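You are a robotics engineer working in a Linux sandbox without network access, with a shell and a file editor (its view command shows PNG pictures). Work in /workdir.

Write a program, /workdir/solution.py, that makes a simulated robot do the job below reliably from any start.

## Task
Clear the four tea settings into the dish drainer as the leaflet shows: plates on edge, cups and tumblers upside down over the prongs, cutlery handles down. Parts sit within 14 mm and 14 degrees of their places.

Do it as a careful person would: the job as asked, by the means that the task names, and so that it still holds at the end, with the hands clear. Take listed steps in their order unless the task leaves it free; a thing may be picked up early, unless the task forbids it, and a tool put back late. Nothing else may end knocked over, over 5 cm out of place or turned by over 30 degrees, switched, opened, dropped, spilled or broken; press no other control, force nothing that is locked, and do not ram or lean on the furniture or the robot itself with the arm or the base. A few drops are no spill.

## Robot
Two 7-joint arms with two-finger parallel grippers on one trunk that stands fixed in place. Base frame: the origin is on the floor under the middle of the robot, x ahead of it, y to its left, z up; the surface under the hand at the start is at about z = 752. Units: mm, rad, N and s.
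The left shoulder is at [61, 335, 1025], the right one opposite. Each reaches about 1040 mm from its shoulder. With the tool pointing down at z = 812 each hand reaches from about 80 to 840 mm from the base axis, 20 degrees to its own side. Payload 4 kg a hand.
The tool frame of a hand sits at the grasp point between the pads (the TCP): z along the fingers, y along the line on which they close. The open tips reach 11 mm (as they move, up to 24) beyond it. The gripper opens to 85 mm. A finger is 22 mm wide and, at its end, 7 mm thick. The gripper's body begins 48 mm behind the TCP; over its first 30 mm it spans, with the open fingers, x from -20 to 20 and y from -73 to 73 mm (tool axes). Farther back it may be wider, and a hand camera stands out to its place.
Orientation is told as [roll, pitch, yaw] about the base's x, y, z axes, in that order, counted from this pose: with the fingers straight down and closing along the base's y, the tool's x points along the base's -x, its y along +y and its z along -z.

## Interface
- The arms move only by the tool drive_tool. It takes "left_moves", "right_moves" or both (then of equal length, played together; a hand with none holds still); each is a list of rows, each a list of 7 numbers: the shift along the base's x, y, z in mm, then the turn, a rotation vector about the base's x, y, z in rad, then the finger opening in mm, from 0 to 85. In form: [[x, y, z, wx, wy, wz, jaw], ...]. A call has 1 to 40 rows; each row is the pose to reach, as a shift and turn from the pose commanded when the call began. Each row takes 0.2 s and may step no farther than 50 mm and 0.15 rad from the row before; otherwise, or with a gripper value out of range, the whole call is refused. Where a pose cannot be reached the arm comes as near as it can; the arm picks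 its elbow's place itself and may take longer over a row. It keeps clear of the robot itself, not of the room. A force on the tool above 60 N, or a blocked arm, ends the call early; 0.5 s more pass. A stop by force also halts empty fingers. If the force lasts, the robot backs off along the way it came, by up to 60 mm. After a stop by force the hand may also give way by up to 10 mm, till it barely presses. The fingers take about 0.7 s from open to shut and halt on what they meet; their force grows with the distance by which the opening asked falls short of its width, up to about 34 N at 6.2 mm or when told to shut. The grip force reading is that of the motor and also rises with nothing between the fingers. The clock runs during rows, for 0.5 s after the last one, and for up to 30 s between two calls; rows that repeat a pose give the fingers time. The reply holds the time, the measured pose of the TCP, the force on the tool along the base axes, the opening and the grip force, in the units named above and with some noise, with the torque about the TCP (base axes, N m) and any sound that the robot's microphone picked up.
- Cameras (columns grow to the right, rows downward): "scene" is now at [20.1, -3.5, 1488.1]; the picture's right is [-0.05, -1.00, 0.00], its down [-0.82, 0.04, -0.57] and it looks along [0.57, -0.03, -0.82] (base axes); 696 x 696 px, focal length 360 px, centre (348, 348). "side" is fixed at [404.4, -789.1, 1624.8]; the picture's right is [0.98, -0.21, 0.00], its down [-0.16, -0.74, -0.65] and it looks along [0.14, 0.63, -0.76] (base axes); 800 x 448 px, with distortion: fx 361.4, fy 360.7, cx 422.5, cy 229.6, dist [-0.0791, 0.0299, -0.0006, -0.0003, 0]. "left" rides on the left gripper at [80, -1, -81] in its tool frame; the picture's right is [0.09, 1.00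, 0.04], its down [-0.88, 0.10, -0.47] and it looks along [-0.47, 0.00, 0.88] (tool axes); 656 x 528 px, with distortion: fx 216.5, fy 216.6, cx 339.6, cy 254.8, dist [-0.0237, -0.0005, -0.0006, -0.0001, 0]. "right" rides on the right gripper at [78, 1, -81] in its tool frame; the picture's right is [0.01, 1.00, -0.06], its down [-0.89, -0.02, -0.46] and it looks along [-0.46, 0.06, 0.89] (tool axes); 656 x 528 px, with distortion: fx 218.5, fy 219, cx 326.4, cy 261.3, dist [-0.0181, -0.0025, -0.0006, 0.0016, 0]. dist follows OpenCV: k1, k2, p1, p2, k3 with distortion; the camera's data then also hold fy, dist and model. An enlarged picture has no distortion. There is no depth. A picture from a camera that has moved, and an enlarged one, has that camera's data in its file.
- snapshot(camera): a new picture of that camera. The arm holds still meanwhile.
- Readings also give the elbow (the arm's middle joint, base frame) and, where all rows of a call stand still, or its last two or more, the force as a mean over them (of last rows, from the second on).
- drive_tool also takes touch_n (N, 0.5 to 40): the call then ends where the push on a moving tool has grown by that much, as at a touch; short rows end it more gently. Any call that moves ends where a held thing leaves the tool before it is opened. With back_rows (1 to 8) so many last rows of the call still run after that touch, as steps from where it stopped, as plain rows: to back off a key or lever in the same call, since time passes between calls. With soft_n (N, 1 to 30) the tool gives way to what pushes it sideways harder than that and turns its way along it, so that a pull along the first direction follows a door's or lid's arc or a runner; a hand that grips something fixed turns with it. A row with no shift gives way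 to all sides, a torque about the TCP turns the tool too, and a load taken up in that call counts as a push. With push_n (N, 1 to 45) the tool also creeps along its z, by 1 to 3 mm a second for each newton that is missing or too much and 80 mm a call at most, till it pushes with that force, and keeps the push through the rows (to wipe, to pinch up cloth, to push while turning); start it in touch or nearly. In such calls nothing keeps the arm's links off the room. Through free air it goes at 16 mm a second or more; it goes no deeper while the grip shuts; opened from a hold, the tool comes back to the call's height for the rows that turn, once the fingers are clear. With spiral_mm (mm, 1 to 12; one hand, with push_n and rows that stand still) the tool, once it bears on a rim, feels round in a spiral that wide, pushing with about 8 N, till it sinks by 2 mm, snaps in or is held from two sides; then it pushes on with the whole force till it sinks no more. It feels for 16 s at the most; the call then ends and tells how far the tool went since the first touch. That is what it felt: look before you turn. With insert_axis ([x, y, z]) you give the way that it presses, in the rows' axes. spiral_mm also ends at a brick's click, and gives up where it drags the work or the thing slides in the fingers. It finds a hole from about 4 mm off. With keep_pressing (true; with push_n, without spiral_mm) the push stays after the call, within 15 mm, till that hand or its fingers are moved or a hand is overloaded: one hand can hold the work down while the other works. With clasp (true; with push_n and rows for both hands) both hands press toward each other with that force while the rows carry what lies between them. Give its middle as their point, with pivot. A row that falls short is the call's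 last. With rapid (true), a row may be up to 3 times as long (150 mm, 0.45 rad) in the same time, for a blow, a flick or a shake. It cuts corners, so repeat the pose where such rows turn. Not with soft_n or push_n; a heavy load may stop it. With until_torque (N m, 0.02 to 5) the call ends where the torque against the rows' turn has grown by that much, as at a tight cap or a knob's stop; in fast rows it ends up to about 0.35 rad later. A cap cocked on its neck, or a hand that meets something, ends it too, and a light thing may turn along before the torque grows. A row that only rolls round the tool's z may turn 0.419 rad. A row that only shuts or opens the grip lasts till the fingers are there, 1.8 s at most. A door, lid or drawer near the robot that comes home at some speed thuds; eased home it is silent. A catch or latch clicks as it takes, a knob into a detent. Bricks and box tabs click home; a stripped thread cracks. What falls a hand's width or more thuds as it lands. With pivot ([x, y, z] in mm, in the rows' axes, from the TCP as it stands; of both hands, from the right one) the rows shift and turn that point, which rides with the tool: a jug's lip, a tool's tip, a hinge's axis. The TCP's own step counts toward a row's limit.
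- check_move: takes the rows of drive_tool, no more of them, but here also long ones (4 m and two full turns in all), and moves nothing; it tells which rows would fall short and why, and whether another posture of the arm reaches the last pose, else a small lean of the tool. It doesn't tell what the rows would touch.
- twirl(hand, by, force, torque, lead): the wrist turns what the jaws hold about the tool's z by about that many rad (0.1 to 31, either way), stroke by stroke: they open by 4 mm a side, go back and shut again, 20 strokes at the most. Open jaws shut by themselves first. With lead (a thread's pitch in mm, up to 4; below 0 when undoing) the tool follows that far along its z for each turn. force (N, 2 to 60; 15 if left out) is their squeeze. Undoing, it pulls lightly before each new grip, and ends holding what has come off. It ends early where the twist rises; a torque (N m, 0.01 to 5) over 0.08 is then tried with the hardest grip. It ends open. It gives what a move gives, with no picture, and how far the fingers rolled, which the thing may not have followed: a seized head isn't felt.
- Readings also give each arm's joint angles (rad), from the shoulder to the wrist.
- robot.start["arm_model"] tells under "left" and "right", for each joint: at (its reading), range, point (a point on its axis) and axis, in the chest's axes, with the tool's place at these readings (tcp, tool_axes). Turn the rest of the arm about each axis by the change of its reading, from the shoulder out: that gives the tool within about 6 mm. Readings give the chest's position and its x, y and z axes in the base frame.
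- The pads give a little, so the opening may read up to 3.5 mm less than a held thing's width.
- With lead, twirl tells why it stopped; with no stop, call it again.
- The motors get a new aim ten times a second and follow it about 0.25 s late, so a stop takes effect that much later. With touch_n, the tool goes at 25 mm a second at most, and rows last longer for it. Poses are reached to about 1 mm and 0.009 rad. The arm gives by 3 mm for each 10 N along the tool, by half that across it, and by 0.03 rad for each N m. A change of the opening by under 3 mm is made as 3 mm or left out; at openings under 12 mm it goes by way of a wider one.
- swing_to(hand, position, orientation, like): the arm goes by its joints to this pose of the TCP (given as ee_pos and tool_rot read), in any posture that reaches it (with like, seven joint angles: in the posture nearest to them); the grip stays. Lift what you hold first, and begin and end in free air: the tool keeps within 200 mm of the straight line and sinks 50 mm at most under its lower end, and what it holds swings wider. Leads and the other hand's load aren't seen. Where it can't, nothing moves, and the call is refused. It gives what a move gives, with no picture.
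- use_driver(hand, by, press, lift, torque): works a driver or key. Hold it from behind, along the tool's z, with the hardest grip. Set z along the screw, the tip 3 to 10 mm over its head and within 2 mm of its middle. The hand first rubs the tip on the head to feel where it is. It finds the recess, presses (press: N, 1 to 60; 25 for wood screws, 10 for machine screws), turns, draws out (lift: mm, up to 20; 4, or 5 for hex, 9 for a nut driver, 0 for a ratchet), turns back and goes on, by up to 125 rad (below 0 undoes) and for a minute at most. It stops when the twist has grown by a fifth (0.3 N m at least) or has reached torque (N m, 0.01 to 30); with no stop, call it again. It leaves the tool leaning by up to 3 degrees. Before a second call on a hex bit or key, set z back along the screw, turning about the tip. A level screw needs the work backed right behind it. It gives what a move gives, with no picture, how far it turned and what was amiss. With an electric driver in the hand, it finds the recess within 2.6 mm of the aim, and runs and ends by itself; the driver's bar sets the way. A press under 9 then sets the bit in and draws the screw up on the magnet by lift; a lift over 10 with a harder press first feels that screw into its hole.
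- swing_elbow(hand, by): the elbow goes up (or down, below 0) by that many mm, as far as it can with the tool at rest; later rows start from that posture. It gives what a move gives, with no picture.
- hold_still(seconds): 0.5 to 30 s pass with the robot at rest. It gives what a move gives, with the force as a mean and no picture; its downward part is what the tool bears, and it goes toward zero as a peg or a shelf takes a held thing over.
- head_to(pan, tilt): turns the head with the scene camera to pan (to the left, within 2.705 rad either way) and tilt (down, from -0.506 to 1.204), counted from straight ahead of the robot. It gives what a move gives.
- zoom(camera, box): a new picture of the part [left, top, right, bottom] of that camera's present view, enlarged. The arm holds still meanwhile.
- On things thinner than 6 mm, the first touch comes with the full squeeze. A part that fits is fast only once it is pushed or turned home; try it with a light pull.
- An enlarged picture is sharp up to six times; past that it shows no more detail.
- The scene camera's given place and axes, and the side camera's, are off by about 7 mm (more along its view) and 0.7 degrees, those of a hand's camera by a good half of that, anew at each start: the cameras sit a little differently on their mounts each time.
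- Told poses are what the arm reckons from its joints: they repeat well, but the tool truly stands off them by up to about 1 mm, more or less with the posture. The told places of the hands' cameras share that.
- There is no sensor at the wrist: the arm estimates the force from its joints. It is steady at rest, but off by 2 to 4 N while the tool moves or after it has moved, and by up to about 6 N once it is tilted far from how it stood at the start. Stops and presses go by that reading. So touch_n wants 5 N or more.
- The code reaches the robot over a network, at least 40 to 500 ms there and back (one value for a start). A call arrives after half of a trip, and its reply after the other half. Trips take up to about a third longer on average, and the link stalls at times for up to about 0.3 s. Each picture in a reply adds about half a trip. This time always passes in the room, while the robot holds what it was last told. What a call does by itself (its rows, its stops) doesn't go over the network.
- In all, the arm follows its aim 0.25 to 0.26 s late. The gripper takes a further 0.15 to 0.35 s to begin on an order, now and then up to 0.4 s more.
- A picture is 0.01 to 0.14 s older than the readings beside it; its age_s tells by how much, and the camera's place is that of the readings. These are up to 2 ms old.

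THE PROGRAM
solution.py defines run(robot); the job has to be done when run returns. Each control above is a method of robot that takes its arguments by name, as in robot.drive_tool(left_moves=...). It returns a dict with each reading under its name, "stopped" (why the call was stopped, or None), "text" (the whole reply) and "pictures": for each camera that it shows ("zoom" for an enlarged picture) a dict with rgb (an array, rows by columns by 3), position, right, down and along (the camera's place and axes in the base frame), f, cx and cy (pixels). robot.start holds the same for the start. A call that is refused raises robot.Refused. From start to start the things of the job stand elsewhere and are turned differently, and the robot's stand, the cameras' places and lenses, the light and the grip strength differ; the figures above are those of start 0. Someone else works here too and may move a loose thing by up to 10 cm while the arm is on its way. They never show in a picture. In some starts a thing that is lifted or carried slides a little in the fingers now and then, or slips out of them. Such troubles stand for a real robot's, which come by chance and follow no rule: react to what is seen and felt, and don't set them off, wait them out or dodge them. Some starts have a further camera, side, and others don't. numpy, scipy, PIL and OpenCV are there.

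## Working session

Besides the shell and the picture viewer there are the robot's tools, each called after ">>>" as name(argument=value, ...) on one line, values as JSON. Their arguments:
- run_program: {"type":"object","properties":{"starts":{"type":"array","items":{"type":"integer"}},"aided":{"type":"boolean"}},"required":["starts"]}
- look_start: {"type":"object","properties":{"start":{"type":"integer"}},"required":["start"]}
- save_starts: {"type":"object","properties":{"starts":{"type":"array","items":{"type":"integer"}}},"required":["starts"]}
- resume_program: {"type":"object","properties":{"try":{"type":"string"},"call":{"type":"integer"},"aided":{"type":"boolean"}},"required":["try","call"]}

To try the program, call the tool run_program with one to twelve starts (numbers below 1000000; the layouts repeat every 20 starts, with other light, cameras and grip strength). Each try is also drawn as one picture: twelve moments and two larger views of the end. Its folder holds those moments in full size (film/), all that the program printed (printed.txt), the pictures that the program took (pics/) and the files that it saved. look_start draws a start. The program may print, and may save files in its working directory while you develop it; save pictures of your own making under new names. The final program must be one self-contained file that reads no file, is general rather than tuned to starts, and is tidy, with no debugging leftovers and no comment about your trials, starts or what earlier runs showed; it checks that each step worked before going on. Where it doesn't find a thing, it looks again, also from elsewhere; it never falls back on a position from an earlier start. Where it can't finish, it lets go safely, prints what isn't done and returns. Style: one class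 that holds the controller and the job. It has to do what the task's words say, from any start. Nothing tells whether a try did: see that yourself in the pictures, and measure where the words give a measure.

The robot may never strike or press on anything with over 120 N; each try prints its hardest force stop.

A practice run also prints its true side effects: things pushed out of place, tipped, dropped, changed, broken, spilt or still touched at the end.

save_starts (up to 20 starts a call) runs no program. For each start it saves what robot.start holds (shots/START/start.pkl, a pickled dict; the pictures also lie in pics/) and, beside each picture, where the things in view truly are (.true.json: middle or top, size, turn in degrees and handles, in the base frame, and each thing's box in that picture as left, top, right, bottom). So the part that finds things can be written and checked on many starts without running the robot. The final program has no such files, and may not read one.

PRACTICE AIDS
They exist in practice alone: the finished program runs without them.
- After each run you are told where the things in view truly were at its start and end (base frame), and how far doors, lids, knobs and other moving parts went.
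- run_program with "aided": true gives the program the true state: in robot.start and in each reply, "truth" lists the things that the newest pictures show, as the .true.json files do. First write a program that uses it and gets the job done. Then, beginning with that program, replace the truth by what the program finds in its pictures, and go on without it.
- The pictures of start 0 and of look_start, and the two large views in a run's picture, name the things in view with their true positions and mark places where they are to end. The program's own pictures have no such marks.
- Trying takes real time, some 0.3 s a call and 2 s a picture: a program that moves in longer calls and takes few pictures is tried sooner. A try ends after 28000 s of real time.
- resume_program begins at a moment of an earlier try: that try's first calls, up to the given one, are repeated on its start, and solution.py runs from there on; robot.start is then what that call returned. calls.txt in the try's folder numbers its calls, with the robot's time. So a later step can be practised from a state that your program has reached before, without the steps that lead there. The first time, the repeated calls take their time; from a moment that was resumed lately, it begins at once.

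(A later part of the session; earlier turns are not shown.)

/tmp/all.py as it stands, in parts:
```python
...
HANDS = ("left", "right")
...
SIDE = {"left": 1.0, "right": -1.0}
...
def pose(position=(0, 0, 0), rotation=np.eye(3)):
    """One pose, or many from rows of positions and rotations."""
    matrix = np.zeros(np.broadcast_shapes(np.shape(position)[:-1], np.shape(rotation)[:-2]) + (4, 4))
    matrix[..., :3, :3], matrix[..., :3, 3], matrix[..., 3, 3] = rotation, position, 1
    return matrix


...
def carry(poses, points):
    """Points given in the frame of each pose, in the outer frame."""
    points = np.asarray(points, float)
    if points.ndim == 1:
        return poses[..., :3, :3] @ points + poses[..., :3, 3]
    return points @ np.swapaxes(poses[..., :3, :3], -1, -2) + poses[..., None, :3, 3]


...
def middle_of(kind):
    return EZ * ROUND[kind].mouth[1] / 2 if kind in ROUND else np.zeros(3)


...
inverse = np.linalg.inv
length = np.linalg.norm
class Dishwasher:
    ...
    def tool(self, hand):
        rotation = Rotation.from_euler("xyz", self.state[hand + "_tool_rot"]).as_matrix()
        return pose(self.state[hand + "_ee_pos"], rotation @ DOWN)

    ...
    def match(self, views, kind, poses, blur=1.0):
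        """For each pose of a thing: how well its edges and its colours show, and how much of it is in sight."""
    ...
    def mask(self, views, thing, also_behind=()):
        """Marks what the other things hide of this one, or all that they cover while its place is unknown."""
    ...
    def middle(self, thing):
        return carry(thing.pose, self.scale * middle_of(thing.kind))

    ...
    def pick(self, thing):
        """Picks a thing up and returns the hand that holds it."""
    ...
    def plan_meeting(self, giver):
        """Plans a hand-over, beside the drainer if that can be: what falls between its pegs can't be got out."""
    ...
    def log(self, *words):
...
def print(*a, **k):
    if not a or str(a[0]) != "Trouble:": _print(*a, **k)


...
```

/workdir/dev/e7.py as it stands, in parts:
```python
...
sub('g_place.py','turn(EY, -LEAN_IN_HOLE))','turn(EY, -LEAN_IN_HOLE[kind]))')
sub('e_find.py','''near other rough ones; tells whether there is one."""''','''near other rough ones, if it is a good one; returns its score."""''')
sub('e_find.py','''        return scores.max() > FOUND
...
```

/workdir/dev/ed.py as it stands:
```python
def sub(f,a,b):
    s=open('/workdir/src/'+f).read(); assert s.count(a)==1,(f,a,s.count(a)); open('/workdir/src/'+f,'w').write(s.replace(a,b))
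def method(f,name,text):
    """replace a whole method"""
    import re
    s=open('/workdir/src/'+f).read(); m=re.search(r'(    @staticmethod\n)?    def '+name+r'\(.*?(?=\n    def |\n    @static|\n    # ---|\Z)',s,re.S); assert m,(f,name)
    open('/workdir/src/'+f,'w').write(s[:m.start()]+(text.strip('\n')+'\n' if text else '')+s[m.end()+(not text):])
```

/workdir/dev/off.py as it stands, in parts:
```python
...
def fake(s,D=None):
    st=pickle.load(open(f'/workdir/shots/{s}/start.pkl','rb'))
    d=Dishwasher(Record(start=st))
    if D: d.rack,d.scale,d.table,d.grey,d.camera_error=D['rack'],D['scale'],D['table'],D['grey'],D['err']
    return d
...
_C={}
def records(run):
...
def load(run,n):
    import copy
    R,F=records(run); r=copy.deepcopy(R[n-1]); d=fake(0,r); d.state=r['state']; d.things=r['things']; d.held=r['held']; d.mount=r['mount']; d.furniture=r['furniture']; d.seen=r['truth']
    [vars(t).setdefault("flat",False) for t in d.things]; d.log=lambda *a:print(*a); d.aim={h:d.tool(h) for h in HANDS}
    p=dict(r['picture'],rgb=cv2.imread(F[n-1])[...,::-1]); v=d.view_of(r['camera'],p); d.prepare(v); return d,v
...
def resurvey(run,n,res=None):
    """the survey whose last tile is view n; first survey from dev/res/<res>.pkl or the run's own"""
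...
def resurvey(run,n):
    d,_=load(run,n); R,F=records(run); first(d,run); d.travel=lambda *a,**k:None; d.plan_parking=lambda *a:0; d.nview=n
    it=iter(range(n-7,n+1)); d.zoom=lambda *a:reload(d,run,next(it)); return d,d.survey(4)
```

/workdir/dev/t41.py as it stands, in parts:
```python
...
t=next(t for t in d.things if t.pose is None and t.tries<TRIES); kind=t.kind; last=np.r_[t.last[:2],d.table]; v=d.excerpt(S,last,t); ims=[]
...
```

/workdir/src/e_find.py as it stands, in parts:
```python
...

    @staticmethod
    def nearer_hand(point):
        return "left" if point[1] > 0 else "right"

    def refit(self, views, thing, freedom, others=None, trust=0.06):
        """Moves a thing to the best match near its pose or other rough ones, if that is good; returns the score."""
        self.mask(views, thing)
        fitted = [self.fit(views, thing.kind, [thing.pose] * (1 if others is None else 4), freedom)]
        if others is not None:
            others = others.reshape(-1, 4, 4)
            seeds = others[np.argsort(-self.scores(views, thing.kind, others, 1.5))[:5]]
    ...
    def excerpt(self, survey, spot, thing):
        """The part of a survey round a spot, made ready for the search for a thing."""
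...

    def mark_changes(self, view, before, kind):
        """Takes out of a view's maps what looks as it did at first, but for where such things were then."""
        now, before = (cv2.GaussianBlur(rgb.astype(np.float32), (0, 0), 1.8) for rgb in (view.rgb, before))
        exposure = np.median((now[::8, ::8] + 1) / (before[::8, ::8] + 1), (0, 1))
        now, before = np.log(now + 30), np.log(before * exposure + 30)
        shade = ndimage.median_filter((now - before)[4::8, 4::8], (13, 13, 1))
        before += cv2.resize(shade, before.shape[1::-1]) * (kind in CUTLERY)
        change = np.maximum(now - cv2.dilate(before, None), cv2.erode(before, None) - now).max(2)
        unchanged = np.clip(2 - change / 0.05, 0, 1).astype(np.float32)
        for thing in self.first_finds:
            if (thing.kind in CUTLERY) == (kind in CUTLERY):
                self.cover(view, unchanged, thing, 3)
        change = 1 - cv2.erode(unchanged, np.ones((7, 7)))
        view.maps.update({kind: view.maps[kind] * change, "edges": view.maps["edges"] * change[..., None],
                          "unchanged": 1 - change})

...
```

```bash
cd /workdir/dev && export OMP_NUM_THREADS=1 OPENBLAS_NUM_THREADS=1; cat t41.py; cat > e61.py <<'P'
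from ed import *
sub('e_find.py','''        now, before = (cv2.GaussianBlur(rgb.astype(np.float32), (0, 0), 1.8) for rgb in (view.rgb, before))
        exposure = np.median((now[::8, ::8] + 1) / (before[::8, ::8] + 1), (0, 1))
        now, before = np.log(now + 30), np.log(before * exposure + 30)
''','''        now, before = (np.log(cv2.GaussianBlur(rgb.astype(np.float32), (0, 0), 1.8) + 30) for rgb in (view.rgb, before))
        for old, new in zip(before.T, now.T):
            old[:] = np.polyval(self.tone_curve(old[::8, ::8].ravel(), new[::8, ::8].ravel()), old)
''')
sub('e_find.py','''    def mark_changes(''','''    @staticmethod
    def tone_curve(old, new):
        """The polynomial that takes most of the old shades to the new ones, as light and exposure drift."""
        errors = new - old - np.median(new - old)
        for degree in (1, 1, 1, 2, 2, 2):
            curve = np.polyfit(old, new, degree, w=1 / (1 + (errors / 0.06) ** 2))
            errors = new - np.polyval(curve, old)
        return curve

    def mark_changes(''')
P
cat > t50.py <<'P'
# change maps of all searches: share marked as changed, and the 'unchanged' share on the thing that was then found
from off import *
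import off,re
ims=[]
for f in sorted(glob.glob('/workdir/runs/03[0139]_*/log.txt')):
    run=f.split('/')[-2]; L=open(f).read().split('\n')
    for i,l in enumerate(L):
        if 'SEARCH' in l and '=====' in L[i-1]+L[i-2]:
            k,n=l.split()[2],int(l.split()[3]); fo=next((m for m in L[i:] if 'found '+k in m or 'nowhere' in m),'')
            if 'found' not in fo or any(r['camera']!='scene' for r in records(run)[0][n-8:n]): continue
            m=int(fo.split()[1][1:]); c=np.array(re.findall(r'-?\d+\.',fo.split('[')[1].split(']')[0]),float)
            d,sv=resurvey(run,n); th=next(t for t in d.things if t.pose is None and t.kind==k)
            if th.last is None: continue
            e,_=load(run,m+1); T=[t for t in e.things if t.kind==k and t.pose is not None and length(e.middle(t)-c)<15]
            if not T: continue
            v=d.excerpt(sv,np.r_[th.last[:2],d.table],th); d.mask([v],th)
            print(run,n,k,'changed %.3f'%(1-v.maps['unchanged'][v.clear>5e3].mean()),'score %.2f'%d.match([v],k,T[0].pose[None],1.2).score[0],flush=True)
    off._C.clear()
P
python3 -W ignore t50.py > /tmp/old50.txt 2>&1 & sleep 5; python3 e61.py; python3 -W ignore t50.py > /tmp/new50.txt 2>&1; wait; paste /tmp/old50.txt <(cut -d' ' -f4- /tmp/new50.txt); python3 -W ignore t48.py | head -1
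```

```text
# t41.py RUN last_tile [handview]: proposals from the survey excerpt (and a hand view) against the truth
from off import *
run,n=sys.argv[1].replace('s','_start'),int(sys.argv[2])
d,S=resurvey(run,n); R,F=records(run)
t=next(t for t in d.things if t.pose is None and t.tries<TRIES); kind=t.kind; last=np.r_[t.last[:2],d.table]; v=d.excerpt(S,last,t); ims=[]
for V in [[v]]+[[reload(d,run,int(k)),v] for k in sys.argv[3:]]:
    t0=time.time(); d.mask(V,t); P=d.resting_poses(V[0],kind,d.grid(pose(last),132,132,4))
    F=np.array(d.candidates(V[:1],t,P,12)); print(kind,len(P),'%.1fs'%(time.time()-t0))
    if not len(F): ims+=[V[0].rgb]; continue
    sc=d.match(V,kind,F,1.5).score; im=None
    for k in np.argsort(-sc)[:3]: t.pose=F[k]; d.report('cand',t,sc[k],d.likelihood(kind,F[k:k+1]) if not setattr(t,'pose',None) else 0) if 0 else d.report('cand',t,sc[k]); t.pose=None
    for k in np.argsort(-sc)[:2][::-1]: im=draw(d,V[0],kind,F[k],im,(0,255,0) if k==np.argmax(sc) else (255,0,0))
    ims+=[im]
ims+=[np.dstack([(1-v.maps['unchanged'])*255*(v.clear>5e3)]*3)]
save(tile(ims,3,520,460),'/workdir/dev/m_%s.png'%kind)
030_start101 47 spoon changed 0.041 score 0.38	may be poorly conditioned
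030_start101 233 tumbler changed 0.238 score 0.76	= np.polyfit(old, new, degree, w=1 / (1 + (errors / 0.06) ** 2))
030_start101 246 tumbler changed 0.279 score 0.74	may be poorly conditioned
030_start101 279 tumbler changed 0.383 score 0.65	= np.polyfit(old, new, degree, w=1 / (1 + (errors / 0.06) ** 2))
030_start101 303 tumbler changed 0.397 score 0.77	may be poorly conditioned
030_start101 316 tumbler changed 0.407 score 0.68	= np.polyfit(old, new, degree, w=1 / (1 + (errors / 0.06) ** 2))
030_start103 87 fork changed 0.021 score 0.15	changed 0.044 score 0.38
030_start103 100 fork changed 0.024 score 0.16	may be poorly conditioned
030_start103 119 fork changed 0.041 score 0.35	= np.polyfit(old, new, degree, w=1 / (1 + (errors / 0.06) ** 2))
030_start103 254 tumbler changed 0.115 score 0.79	may be poorly conditioned
030_start104 219 tumbler changed 0.178 score 0.72	= np.polyfit(old, new, degree, w=1 / (1 + (errors / 0.06) ** 2))
030_start106 219 tumbler changed 0.242 score 0.85	may be poorly conditioned
030_start107 57 spoon changed 0.030 score 0.52	= np.polyfit(old, new, degree, w=1 / (1 + (errors / 0.06) ** 2))
030_start107 90 fork changed 0.024 score 0.48	changed 0.243 score 0.76
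030_start107 156 fork changed 0.032 score 0.26	may be poorly conditioned
030_start107 169 fork changed 0.043 score 0.48	= np.polyfit(old, new, degree, w=1 / (1 + (errors / 0.06) ** 2))
030_start107 201 fork changed 0.033 score 0.25	may be poorly conditioned
030_start107 220 fork changed 0.032 score 0.44	= np.polyfit(old, new, degree, w=1 / (1 + (errors / 0.06) ** 2))
030_start83 133 plate changed 0.060 score 0.85	may be poorly conditioned
030_start88 169 cup changed 0.208 score 0.69	= np.polyfit(old, new, degree, w=1 / (1 + (errors / 0.06) ** 2))
031_start108 183 cup changed 0.228 score 0.64	changed 0.287 score 0.74
031_start120 179 cup changed 0.162 score 0.59	may be poorly conditioned
031_start121 88 spoon changed 0.070 score 0.52	= np.polyfit(old, new, degree, w=1 / (1 + (errors / 0.06) ** 2))
031_start121 100 fork changed 0.068 score 0.27	may be poorly conditioned
031_start121 175 spoon changed 0.078 score 0.56	= np.polyfit(old, new, degree, w=1 / (1 + (errors / 0.06) ** 2))
031_start121 197 spoon changed 0.078 score 0.35	may be poorly conditioned
031_start121 346 tumbler changed 0.297 score 0.65	= np.polyfit(old, new, degree, w=1 / (1 + (errors / 0.06) ** 2))
031_start122 47 spoon changed 0.025 score 0.58	changed 0.387 score 0.65
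031_start122 153 plate changed 0.176 score 0.75	may be poorly conditioned
031_start122 235 tumbler changed 0.249 score 0.67	= np.polyfit(old, new, degree, w=1 / (1 + (errors / 0.06) ** 2))
031_start122 337 fork changed 0.206 score 0.39	may be poorly conditioned
031_start124 114 fork changed 0.093 score 0.20	= np.polyfit(old, new, degree, w=1 / (1 + (errors / 0.06) ** 2))
031_start124 147 fork changed 0.098 score 0.44	may be poorly conditioned
031_start124 273 tumbler changed 0.263 score 0.62	= np.polyfit(old, new, degree, w=1 / (1 + (errors / 0.06) ** 2))
031_start126 133 plate changed 0.158 score 0.75	changed 0.399 score 0.77
031_start127 107 fork changed 0.033 score 0.34	may be poorly conditioned
031_start88 47 spoon changed 0.035 score 0.58	= np.polyfit(old, new, degree, w=1 / (1 + (errors / 0.06) ** 2))
031_start89 47 spoon changed 0.020 score 0.57	may be poorly conditioned
031_start89 70 spoon changed 0.039 score 0.56	= np.polyfit(old, new, degree, w=1 / (1 + (errors / 0.06) ** 2))
033_start129 77 fork changed 0.033 score 0.57	may be poorly conditioned
033_start129 252 tumbler changed 0.308 score 0.74	= np.polyfit(old, new, degree, w=1 / (1 + (errors / 0.06) ** 2))
033_start140 47 spoon changed 0.015 score 0.53	changed 0.406 score 0.68
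033_start144 35 fork changed 0.003 score 0.00	may be poorly conditioned
033_start144 427 tumbler changed 0.311 score 0.77	= np.polyfit(old, new, degree, w=1 / (1 + (errors / 0.06) ** 2))
033_start145 202 cup changed 0.220 score 0.81	may be poorly conditioned
033_start147 77 fork changed 0.018 score 0.45	= np.polyfit(old, new, degree, w=1 / (1 + (errors / 0.06) ** 2))
033_start148 147 plate changed 0.075 score 0.73	may be poorly conditioned
033_start149 169 cup changed 0.207 score 0.58	= np.polyfit(old, new, degree, w=1 / (1 + (errors / 0.06) ** 2))
039_start160 239 tumbler changed 0.206 score 0.65	changed 0.022 score 0.15
039_start161 238 tumbler changed 0.226 score 0.66	may be poorly conditioned
039_start163 133 plate changed 0.076 score 0.74	= np.polyfit(old, new, degree, w=1 / (1 + (errors / 0.06) ** 2))
039_start165 239 tumbler changed 0.221 score 0.66	may be poorly conditioned
039_start166 57 spoon changed 0.050 score 0.56	= np.polyfit(old, new, degree, w=1 / (1 + (errors / 0.06) ** 2))
039_start166 184 cup changed 0.178 score 0.63	may be poorly conditioned
039_start166 229 cup changed 0.334 score 0.57	= np.polyfit(old, new, degree, w=1 / (1 + (errors / 0.06) ** 2))
039_start168 97 fork changed 0.025 score 0.51	changed 0.025 score 0.16
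039_start168 167 plate changed 0.098 score 0.76	may be poorly conditioned
039_start168 264 tumbler changed 0.203 score 0.79	= np.polyfit(old, new, degree, w=1 / (1 + (errors / 0.06) ** 2))
039_start169 67 spoon changed 0.039 score 0.44	may be poorly conditioned
039_start169 202 cup changed 0.243 score 0.65	= np.polyfit(old, new, degree, w=1 / (1 + (errors / 0.06) ** 2))
	may be poorly conditioned
	= np.polyfit(old, new, degree, w=1 / (1 + (errors / 0.06) ** 2))
	changed 0.043 score 0.35
	may be poorly conditioned
	= np.polyfit(old, new, degree, w=1 / (1 + (errors / 0.06) ** 2))
	may be poorly conditioned
	= np.polyfit(old, new, degree, w=1 / (1 + (errors / 0.06) ** 2))
	may be poorly conditioned
	= np.polyfit(old, new, degree, w=1 / (1 + (errors / 0.06) ** 2))
	changed 0.116 score 0.79
	may be poorly conditioned
	= np.polyfit(old, new, degree, w=1 / (1 + (errors / 0.06) ** 2))
	may be poorly conditioned
	= np.polyfit(old, new, degree, w=1 / (1 + (errors / 0.06) ** 2))
	may be poorly conditioned
	= np.polyfit(old, new, degree, w=1 / (1 + (errors / 0.06) ** 2))
	changed 0.181 score 0.72
	may be poorly conditioned
	= np.polyfit(old, new, degree, w=1 / (1 + (errors / 0.06) ** 2))
	may be poorly conditioned
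	= np.polyfit(old, new, degree, w=1 / (1 + (errors / 0.06) ** 2))
	may be poorly conditioned
	= np.polyfit(old, new, degree, w=1 / (1 + (errors / 0.06) ** 2))
	may be poorly conditioned
	= np.polyfit(old, new, degree, w=1 / (1 + (errors / 0.06) ** 2))
	may be poorly conditioned
	= np.polyfit(old, new, degree, w=1 / (1 + (errors / 0.06) ** 2))
	may be poorly conditioned
	= np.polyfit(old, new, degree, w=1 / (1 + (errors / 0.06) ** 2))
	may be poorly conditioned
	= np.polyfit(old, new, degree, w=1 / (1 + (errors / 0.06) ** 2))
	may be poorly conditioned
	= np.polyfit(old, new, degree, w=1 / (1 + (errors / 0.06) ** 2))
	may be poorly conditioned
	= np.polyfit(old, new, degree, w=1 / (1 + (errors / 0.06) ** 2))
	changed 0.245 score 0.85
	changed 0.030 score 0.52
	may be poorly conditioned
	= np.polyfit(old, new, degree, w=1 / (1 + (errors / 0.06) ** 2))
	may be poorly conditioned
	= np.polyfit(old, new, degree, w=1 / (1 + (errors / 0.06) ** 2))
	may be poorly conditioned
	= np.polyfit(old, new, degree, w=1 / (1 + (errors / 0.06) ** 2))
	changed 0.026 score 0.48
	may be poorly conditioned
	= np.polyfit(old, new, degree, w=1 / (1 + (errors / 0.06) ** 2))
	may be poorly conditioned
	= np.polyfit(old, new, degree, w=1 / (1 + (errors / 0.06) ** 2))
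	may be poorly conditioned
	= np.polyfit(old, new, degree, w=1 / (1 + (errors / 0.06) ** 2))
	changed 0.035 score 0.26
	may be poorly conditioned
	= np.polyfit(old, new, degree, w=1 / (1 + (errors / 0.06) ** 2))
	may be poorly conditioned
	= np.polyfit(old, new, degree, w=1 / (1 + (errors / 0.06) ** 2))
	may be poorly conditioned
	= np.polyfit(old, new, degree, w=1 / (1 + (errors / 0.06) ** 2))
	changed 0.046 score 0.48
	may be poorly conditioned
	= np.polyfit(old, new, degree, w=1 / (1 + (errors / 0.06) ** 2))
	may be poorly conditioned
	= np.polyfit(old, new, degree, w=1 / (1 + (errors / 0.06) ** 2))
	may be poorly conditioned
	= np.polyfit(old, new, degree, w=1 / (1 + (errors / 0.06) ** 2))
	changed 0.035 score 0.25
	may be poorly conditioned
	= np.polyfit(old, new, degree, w=1 / (1 + (errors / 0.06) ** 2))
	may be poorly conditioned
	= np.polyfit(old, new, degree, w=1 / (1 + (errors / 0.06) ** 2))
	may be poorly conditioned
	= np.polyfit(old, new, degree, w=1 / (1 + (errors / 0.06) ** 2))
	changed 0.034 score 0.44
	may be poorly conditioned
	= np.polyfit(old, new, degree, w=1 / (1 + (errors / 0.06) ** 2))
	may be poorly conditioned
	= np.polyfit(old, new, degree, w=1 / (1 + (errors / 0.06) ** 2))
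	may be poorly conditioned
	= np.polyfit(old, new, degree, w=1 / (1 + (errors / 0.06) ** 2))
	changed 0.062 score 0.85
	changed 0.208 score 0.69
	may be poorly conditioned
	= np.polyfit(old, new, degree, w=1 / (1 + (errors / 0.06) ** 2))
	may be poorly conditioned
	= np.polyfit(old, new, degree, w=1 / (1 + (errors / 0.06) ** 2))
	may be poorly conditioned
	= np.polyfit(old, new, degree, w=1 / (1 + (errors / 0.06) ** 2))
	changed 0.226 score 0.64
	changed 0.162 score 0.59
	changed 0.070 score 0.52
	changed 0.067 score 0.27
	changed 0.078 score 0.56
	changed 0.078 score 0.35
	changed 0.294 score 0.65
	changed 0.025 score 0.58
	changed 0.175 score 0.75
	may be poorly conditioned
	= np.polyfit(old, new, degree, w=1 / (1 + (errors / 0.06) ** 2))
	may be poorly conditioned
	= np.polyfit(old, new, degree, w=1 / (1 + (errors / 0.06) ** 2))
	may be poorly conditioned
	= np.polyfit(old, new, degree, w=1 / (1 + (errors / 0.06) ** 2))
	changed 0.251 score 0.67
	may be poorly conditioned
	= np.polyfit(old, new, degree, w=1 / (1 + (errors / 0.06) ** 2))
	may be poorly conditioned
	= np.polyfit(old, new, degree, w=1 / (1 + (errors / 0.06) ** 2))
	may be poorly conditioned
	= np.polyfit(old, new, degree, w=1 / (1 + (errors / 0.06) ** 2))
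	may be poorly conditioned
	= np.polyfit(old, new, degree, w=1 / (1 + (errors / 0.06) ** 2))
	may be poorly conditioned
	= np.polyfit(old, new, degree, w=1 / (1 + (errors / 0.06) ** 2))
	may be poorly conditioned
	= np.polyfit(old, new, degree, w=1 / (1 + (errors / 0.06) ** 2))
	changed 0.207 score 0.39
	may be poorly conditioned
	= np.polyfit(old, new, degree, w=1 / (1 + (errors / 0.06) ** 2))
	may be poorly conditioned
	= np.polyfit(old, new, degree, w=1 / (1 + (errors / 0.06) ** 2))
	may be poorly conditioned
	= np.polyfit(old, new, degree, w=1 / (1 + (errors / 0.06) ** 2))
	changed 0.097 score 0.20
	may be poorly conditioned
	= np.polyfit(old, new, degree, w=1 / (1 + (errors / 0.06) ** 2))
	may be poorly conditioned
	= np.polyfit(old, new, degree, w=1 / (1 + (errors / 0.06) ** 2))
	may be poorly conditioned
	= np.polyfit(old, new, degree, w=1 / (1 + (errors / 0.06) ** 2))
	changed 0.101 score 0.44
	may be poorly conditioned
	= np.polyfit(old, new, degree, w=1 / (1 + (errors / 0.06) ** 2))
	may be poorly conditioned
	= np.polyfit(old, new, degree, w=1 / (1 + (errors / 0.06) ** 2))
	may be poorly conditioned
	= np.polyfit(old, new, degree, w=1 / (1 + (errors / 0.06) ** 2))
	changed 0.264 score 0.62
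	changed 0.157 score 0.75
	changed 0.033 score 0.34
	changed 0.035 score 0.58
	changed 0.020 score 0.57
	changed 0.039 score 0.56
	may be poorly conditioned
	= np.polyfit(old, new, degree, w=1 / (1 + (errors / 0.06) ** 2))
	may be poorly conditioned
	= np.polyfit(old, new, degree, w=1 / (1 + (errors / 0.06) ** 2))
	may be poorly conditioned
	= np.polyfit(old, new, degree, w=1 / (1 + (errors / 0.06) ** 2))
	changed 0.034 score 0.57
	changed 0.305 score 0.74
	may be poorly conditioned
	= np.polyfit(old, new, degree, w=1 / (1 + (errors / 0.06) ** 2))
	may be poorly conditioned
	= np.polyfit(old, new, degree, w=1 / (1 + (errors / 0.06) ** 2))
	may be poorly conditioned
	= np.polyfit(old, new, degree, w=1 / (1 + (errors / 0.06) ** 2))
	changed 0.017 score 0.53
	changed 0.003 score 0.00
	may be poorly conditioned
	= np.polyfit(old, new, degree, w=1 / (1 + (errors / 0.06) ** 2))
	may be poorly conditioned
	= np.polyfit(old, new, degree, w=1 / (1 + (errors / 0.06) ** 2))
	may be poorly conditioned
	= np.polyfit(old, new, degree, w=1 / (1 + (errors / 0.06) ** 2))
	changed 0.312 score 0.77
	changed 0.218 score 0.81
	may be poorly conditioned
	= np.polyfit(old, new, degree, w=1 / (1 + (errors / 0.06) ** 2))
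	may be poorly conditioned
	= np.polyfit(old, new, degree, w=1 / (1 + (errors / 0.06) ** 2))
	may be poorly conditioned
	= np.polyfit(old, new, degree, w=1 / (1 + (errors / 0.06) ** 2))
	changed 0.021 score 0.45
	may be poorly conditioned
	= np.polyfit(old, new, degree, w=1 / (1 + (errors / 0.06) ** 2))
	may be poorly conditioned
	= np.polyfit(old, new, degree, w=1 / (1 + (errors / 0.06) ** 2))
	may be poorly conditioned
	= np.polyfit(old, new, degree, w=1 / (1 + (errors / 0.06) ** 2))
	changed 0.078 score 0.73
	may be poorly conditioned
	= np.polyfit(old, new, degree, w=1 / (1 + (errors / 0.06) ** 2))
	may be poorly conditioned
	= np.polyfit(old, new, degree, w=1 / (1 + (errors / 0.06) ** 2))
	may be poorly conditioned
	= np.polyfit(old, new, degree, w=1 / (1 + (errors / 0.06) ** 2))
	may be poorly conditioned
	= np.polyfit(old, new, degree, w=1 / (1 + (errors / 0.06) ** 2))
	may be poorly conditioned
	= np.polyfit(old, new, degree, w=1 / (1 + (errors / 0.06) ** 2))
	may be poorly conditioned
	= np.polyfit(old, new, degree, w=1 / (1 + (errors / 0.06) ** 2))
	may be poorly conditioned
	= np.polyfit(old, new, degree, w=1 / (1 + (errors / 0.06) ** 2))
	may be poorly conditioned
	= np.polyfit(old, new, degree, w=1 / (1 + (errors / 0.06) ** 2))
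	may be poorly conditioned
	= np.polyfit(old, new, degree, w=1 / (1 + (errors / 0.06) ** 2))
	changed 0.213 score 0.58
	changed 0.204 score 0.65
	changed 0.220 score 0.66
	may be poorly conditioned
	= np.polyfit(old, new, degree, w=1 / (1 + (errors / 0.06) ** 2))
	may be poorly conditioned
	= np.polyfit(old, new, degree, w=1 / (1 + (errors / 0.06) ** 2))
	may be poorly conditioned
	= np.polyfit(old, new, degree, w=1 / (1 + (errors / 0.06) ** 2))
	changed 0.077 score 0.74
	may be poorly conditioned
	= np.polyfit(old, new, degree, w=1 / (1 + (errors / 0.06) ** 2))
	may be poorly conditioned
	= np.polyfit(old, new, degree, w=1 / (1 + (errors / 0.06) ** 2))
	may be poorly conditioned
	= np.polyfit(old, new, degree, w=1 / (1 + (errors / 0.06) ** 2))
	changed 0.223 score 0.66
	changed 0.050 score 0.56
	may be poorly conditioned
	= np.polyfit(old, new, degree, w=1 / (1 + (errors / 0.06) ** 2))
	may be poorly conditioned
	= np.polyfit(old, new, degree, w=1 / (1 + (errors / 0.06) ** 2))
	may be poorly conditioned
	= np.polyfit(old, new, degree, w=1 / (1 + (errors / 0.06) ** 2))
	may be poorly conditioned
	= np.polyfit(old, new, degree, w=1 / (1 + (errors / 0.06) ** 2))
	may be poorly conditioned
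	= np.polyfit(old, new, degree, w=1 / (1 + (errors / 0.06) ** 2))
	may be poorly conditioned
	= np.polyfit(old, new, degree, w=1 / (1 + (errors / 0.06) ** 2))
	changed 0.186 score 0.63
	changed 0.332 score 0.57
	changed 0.025 score 0.51
	changed 0.098 score 0.76
	changed 0.202 score 0.79
	changed 0.039 score 0.44
	changed 0.242 score 0.65
foreign fork [0.24] [array([0.48]), array([0.01]), array([0.46]), array([0.45]), array([0.51])]/tmp/all.py:1209: RankWarning: Polyfit may be poorly conditioned
  curve = np.polyfit(old, new, degree, w=1 / (1 + (errors / 0.06) ** 2))
```

```bash
cd /workdir/dev && export OMP_NUM_THREADS=1 OPENBLAS_NUM_THREADS=1; python3 - <<'P'
from ed import *
sub('e_find.py','''now, before = (np.log(cv2.GaussianBlur(rgb.astype(np.float32), (0, 0), 1.8) + 30) for rgb in (view.rgb, before))''','''now, before = (np.log(cv2.GaussianBlur(np.float32(rgb), (0, 0), 1.8) + 30) for rgb in (view.rgb, before))''')
sub('e_find.py','np.polyfit(old, new, degree,','np.polyfit(old.astype(float), new, degree,')
P
python3 -W ignore t48.py 2>&1 | head -2
(python3 -W ignore t50.py > /tmp/new50.txt 2>&1 &)
cat > t51.py <<'P'
# collects the states just before vessel hand-overs -> meets.pkl
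from off import *
import off
out=[]
for f in sorted(glob.glob('/workdir/runs/039_*/log.txt'))[:10]+['/workdir/runs/043_start10/log.txt']:
    run=f.split('/')[-2]; L=open(f).read().split('\n'); R,F=records(run)
    for i,l in enumerate(L):
        if 'meet cost' in l and 'mouth' in ''.join(L[i-8:i]):
            fit=next((m for m in L[i:i+4] if ' FIT ' in m),None)
            if not fit: continue
            n=int(fit.split()[1][1:]); r=R[n-1]; pick=max((q for q in R[:n] if q['state']['clock']<float(l.split()[0])),key=lambda q:q['n'])
            giver=next(h for h in HANDS if r['held'][h]); st=dict(pick['state']); st[giver+'_opening']=r['state'][giver+'_opening']
            out.append((run,giver,dict(r,state=st,truth=None),l))
    off._C.clear()
pickle.dump(out,open('meets.pkl','wb')); print(len(out))
P
python3 -W ignore t51.py
cat > t52.py <<'P'
from off import *
import copy as cp
np.set_printoptions(precision=1)
M=pickle.load(open('meets.pkl','rb')); H={}
t0=time.time()
for run,giver,r,l in M[int(sys.argv[1])::int(sys.argv[2])]:
    r=cp.deepcopy(r); d=fake(0,r); d.state=r['state']; d.things=r['things']; d.held=r['held']; d.mount=r['mount']; d.furniture=r['furniture']; d.log=lambda *a:0; d.aim={h:d.tool(h) for h in HANDS}
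    th=d.held[giver]; m=d.plan_meeting(giver); P=m.plans[giver].way[0]@th.grip
    c=carry(inverse(d.rack)@P,middle_of(th.kind)); ax=P[:3,2]*SIDE[giver]
    H.setdefault((th.kind,giver),[]).append('%d/%d/%d/%.0f'%(c[0],c[2],np.degrees(np.arctan2(ax[0],ax[1])).round(),m.cost))
for k in H: print(k,' '.join(H[k]))
print('%.1fs'%(time.time()-t0))
P
python3 -W ignore t52.py 0 1
```

```text
foreign fork [0.24] [array([0.48]), array([0.01]), array([0.46]), array([0.45]), array([0.51])]
[0.5814, 0.001, -0.8136] [0.5829, -0.0007, -0.8125]Traceback (most recent call last):
  File "/workdir/dev/t51.py", line 12, in <module>
    giver=next(h for h in HANDS if r['held'][h]); st=dict(pick['state']); st[giver+'_opening']=r['state'][giver+'_opening']
                          ^^^^^
NameError: name 'HANDS' is not defined
Traceback (most recent call last):
  File "/workdir/dev/t52.py", line 4, in <module>
    M=pickle.load(open('meets.pkl','rb')); H={}
                  ~~~~^^^^^^^^^^^^^^^^^^
FileNotFoundError: [Errno 2] No such file or directory: 'meets.pkl'
```

```bash
cd /workdir/dev && export OMP_NUM_THREADS=1 OPENBLAS_NUM_THREADS=1; python3 -W ignore t51.py && python3 -W ignore t52.py 0 1; head -c 300 /tmp/new50.txt; grep -c poorly /tmp/new50.txt
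```

```text
88
('cup', 'left') -335/229/-4/5 -335/265/0/5 -335/265/0/4 -335/265/0/7 -334/299/0/5 -334/299/0/5 -334/265/0/5 -335/264/-7/6 -334/265/0/5 -334/265/0/5 -335/264/-7/6 -335/229/-7/6 -335/149/0/4 -335/265/-8/5 -320/230/-5/8 -320/230/8/5 -334/265/0/5 -334/265/0/4 -334/265/-7/4
('cup', 'right') 335/190/4/5 335/189/0/4 335/230/0/5 335/230/0/5 334/230/0/7 335/230/8/6 335/190/5/6 335/230/8/6 334/265/0/6 334/265/0/6 335/265/0/5 335/265/0/5 335/230/7/7 320/190/7/6 320/230/0/7 320/150/13/7 320/190/7/7 320/190/-8/5 335/265/0/4 335/265/0/5 319/229/7/7 319/230/0/6 319/230/0/6 319/230/15/9 249/265/7/7
('tumbler', 'left') -336/265/0/5 -335/265/0/6 -335/264/0/6 -335/265/0/6 -335/265/0/4 -334/230/4/5 -336/265/-7/6 -336/264/8/6 -336/264/16/5 -334/265/0/6 -334/230/4/5 -335/264/4/6 -320/264/0/6 -335/264/-4/5 -335/264/0/5 -335/264/0/4 -335/265/-7/6 -320/265/0/5 -335/264/7/6 -320/265/-7/7 -320/265/-8/6 -334/265/0/5 -334/265/0/5 -334/265/0/5 -334/265/0/4
('tumbler', 'right') 336/190/5/5 336/230/0/7 335/230/0/4 335/230/-7/5 334/189/4/5 319/230/0/5 334/230/0/7 336/189/-4/5 334/265/0/6 334/265/0/6 335/265/0/5 335/265/0/5 320/230/0/7 320/230/0/7 335/265/0/4 335/265/0/4 319/230/0/6 249/229/6/6 249/229/2/7
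215.1s
030_start101 47 spoon changed 0.041 score 0.38
030_start101 233 tumbler changed 0.236 score 0.76
030_start101 246 tumbler changed 0.274 score 0.74
030_start101 279 tumbler changed 0.380 score 0.65
030_start101 303 tumbler changed 0.385 score 0.77
030_start101 316 tumbler changed 0.392 score 0.68
0300
```

```bash
cd /workdir && ls && wc -l src/* && cat final.sh build.sh
```

```text
build.sh
dev
final.sh
pics
runs
shots
sol_040.py
solution.py
src
start0
   190 src/a_head.py
   428 src/b_arm.py
   235 src/c_see.py
   211 src/d_match.py
   296 src/e_find.py
   334 src/f_handle.py
   261 src/g_place.py
  1955 total
# builds the final program without debugging lines
cd /workdir
python3 - <<'P'
import glob
parts=[''.join(l for l in open(f) if '# DEBUG' not in l).strip('\n') for f in sorted(glob.glob('src/[a-y]_*.py'))]
open('solution.py','w').write('\n\n'.join(parts)+'\n\n\ndef run(robot):\n    Dishwasher(robot).clear_table()\n')
P
cd /workdir; cat src/[a-y]_*.py dev/debug.py > solution.py; python3 -c "import solution"
```

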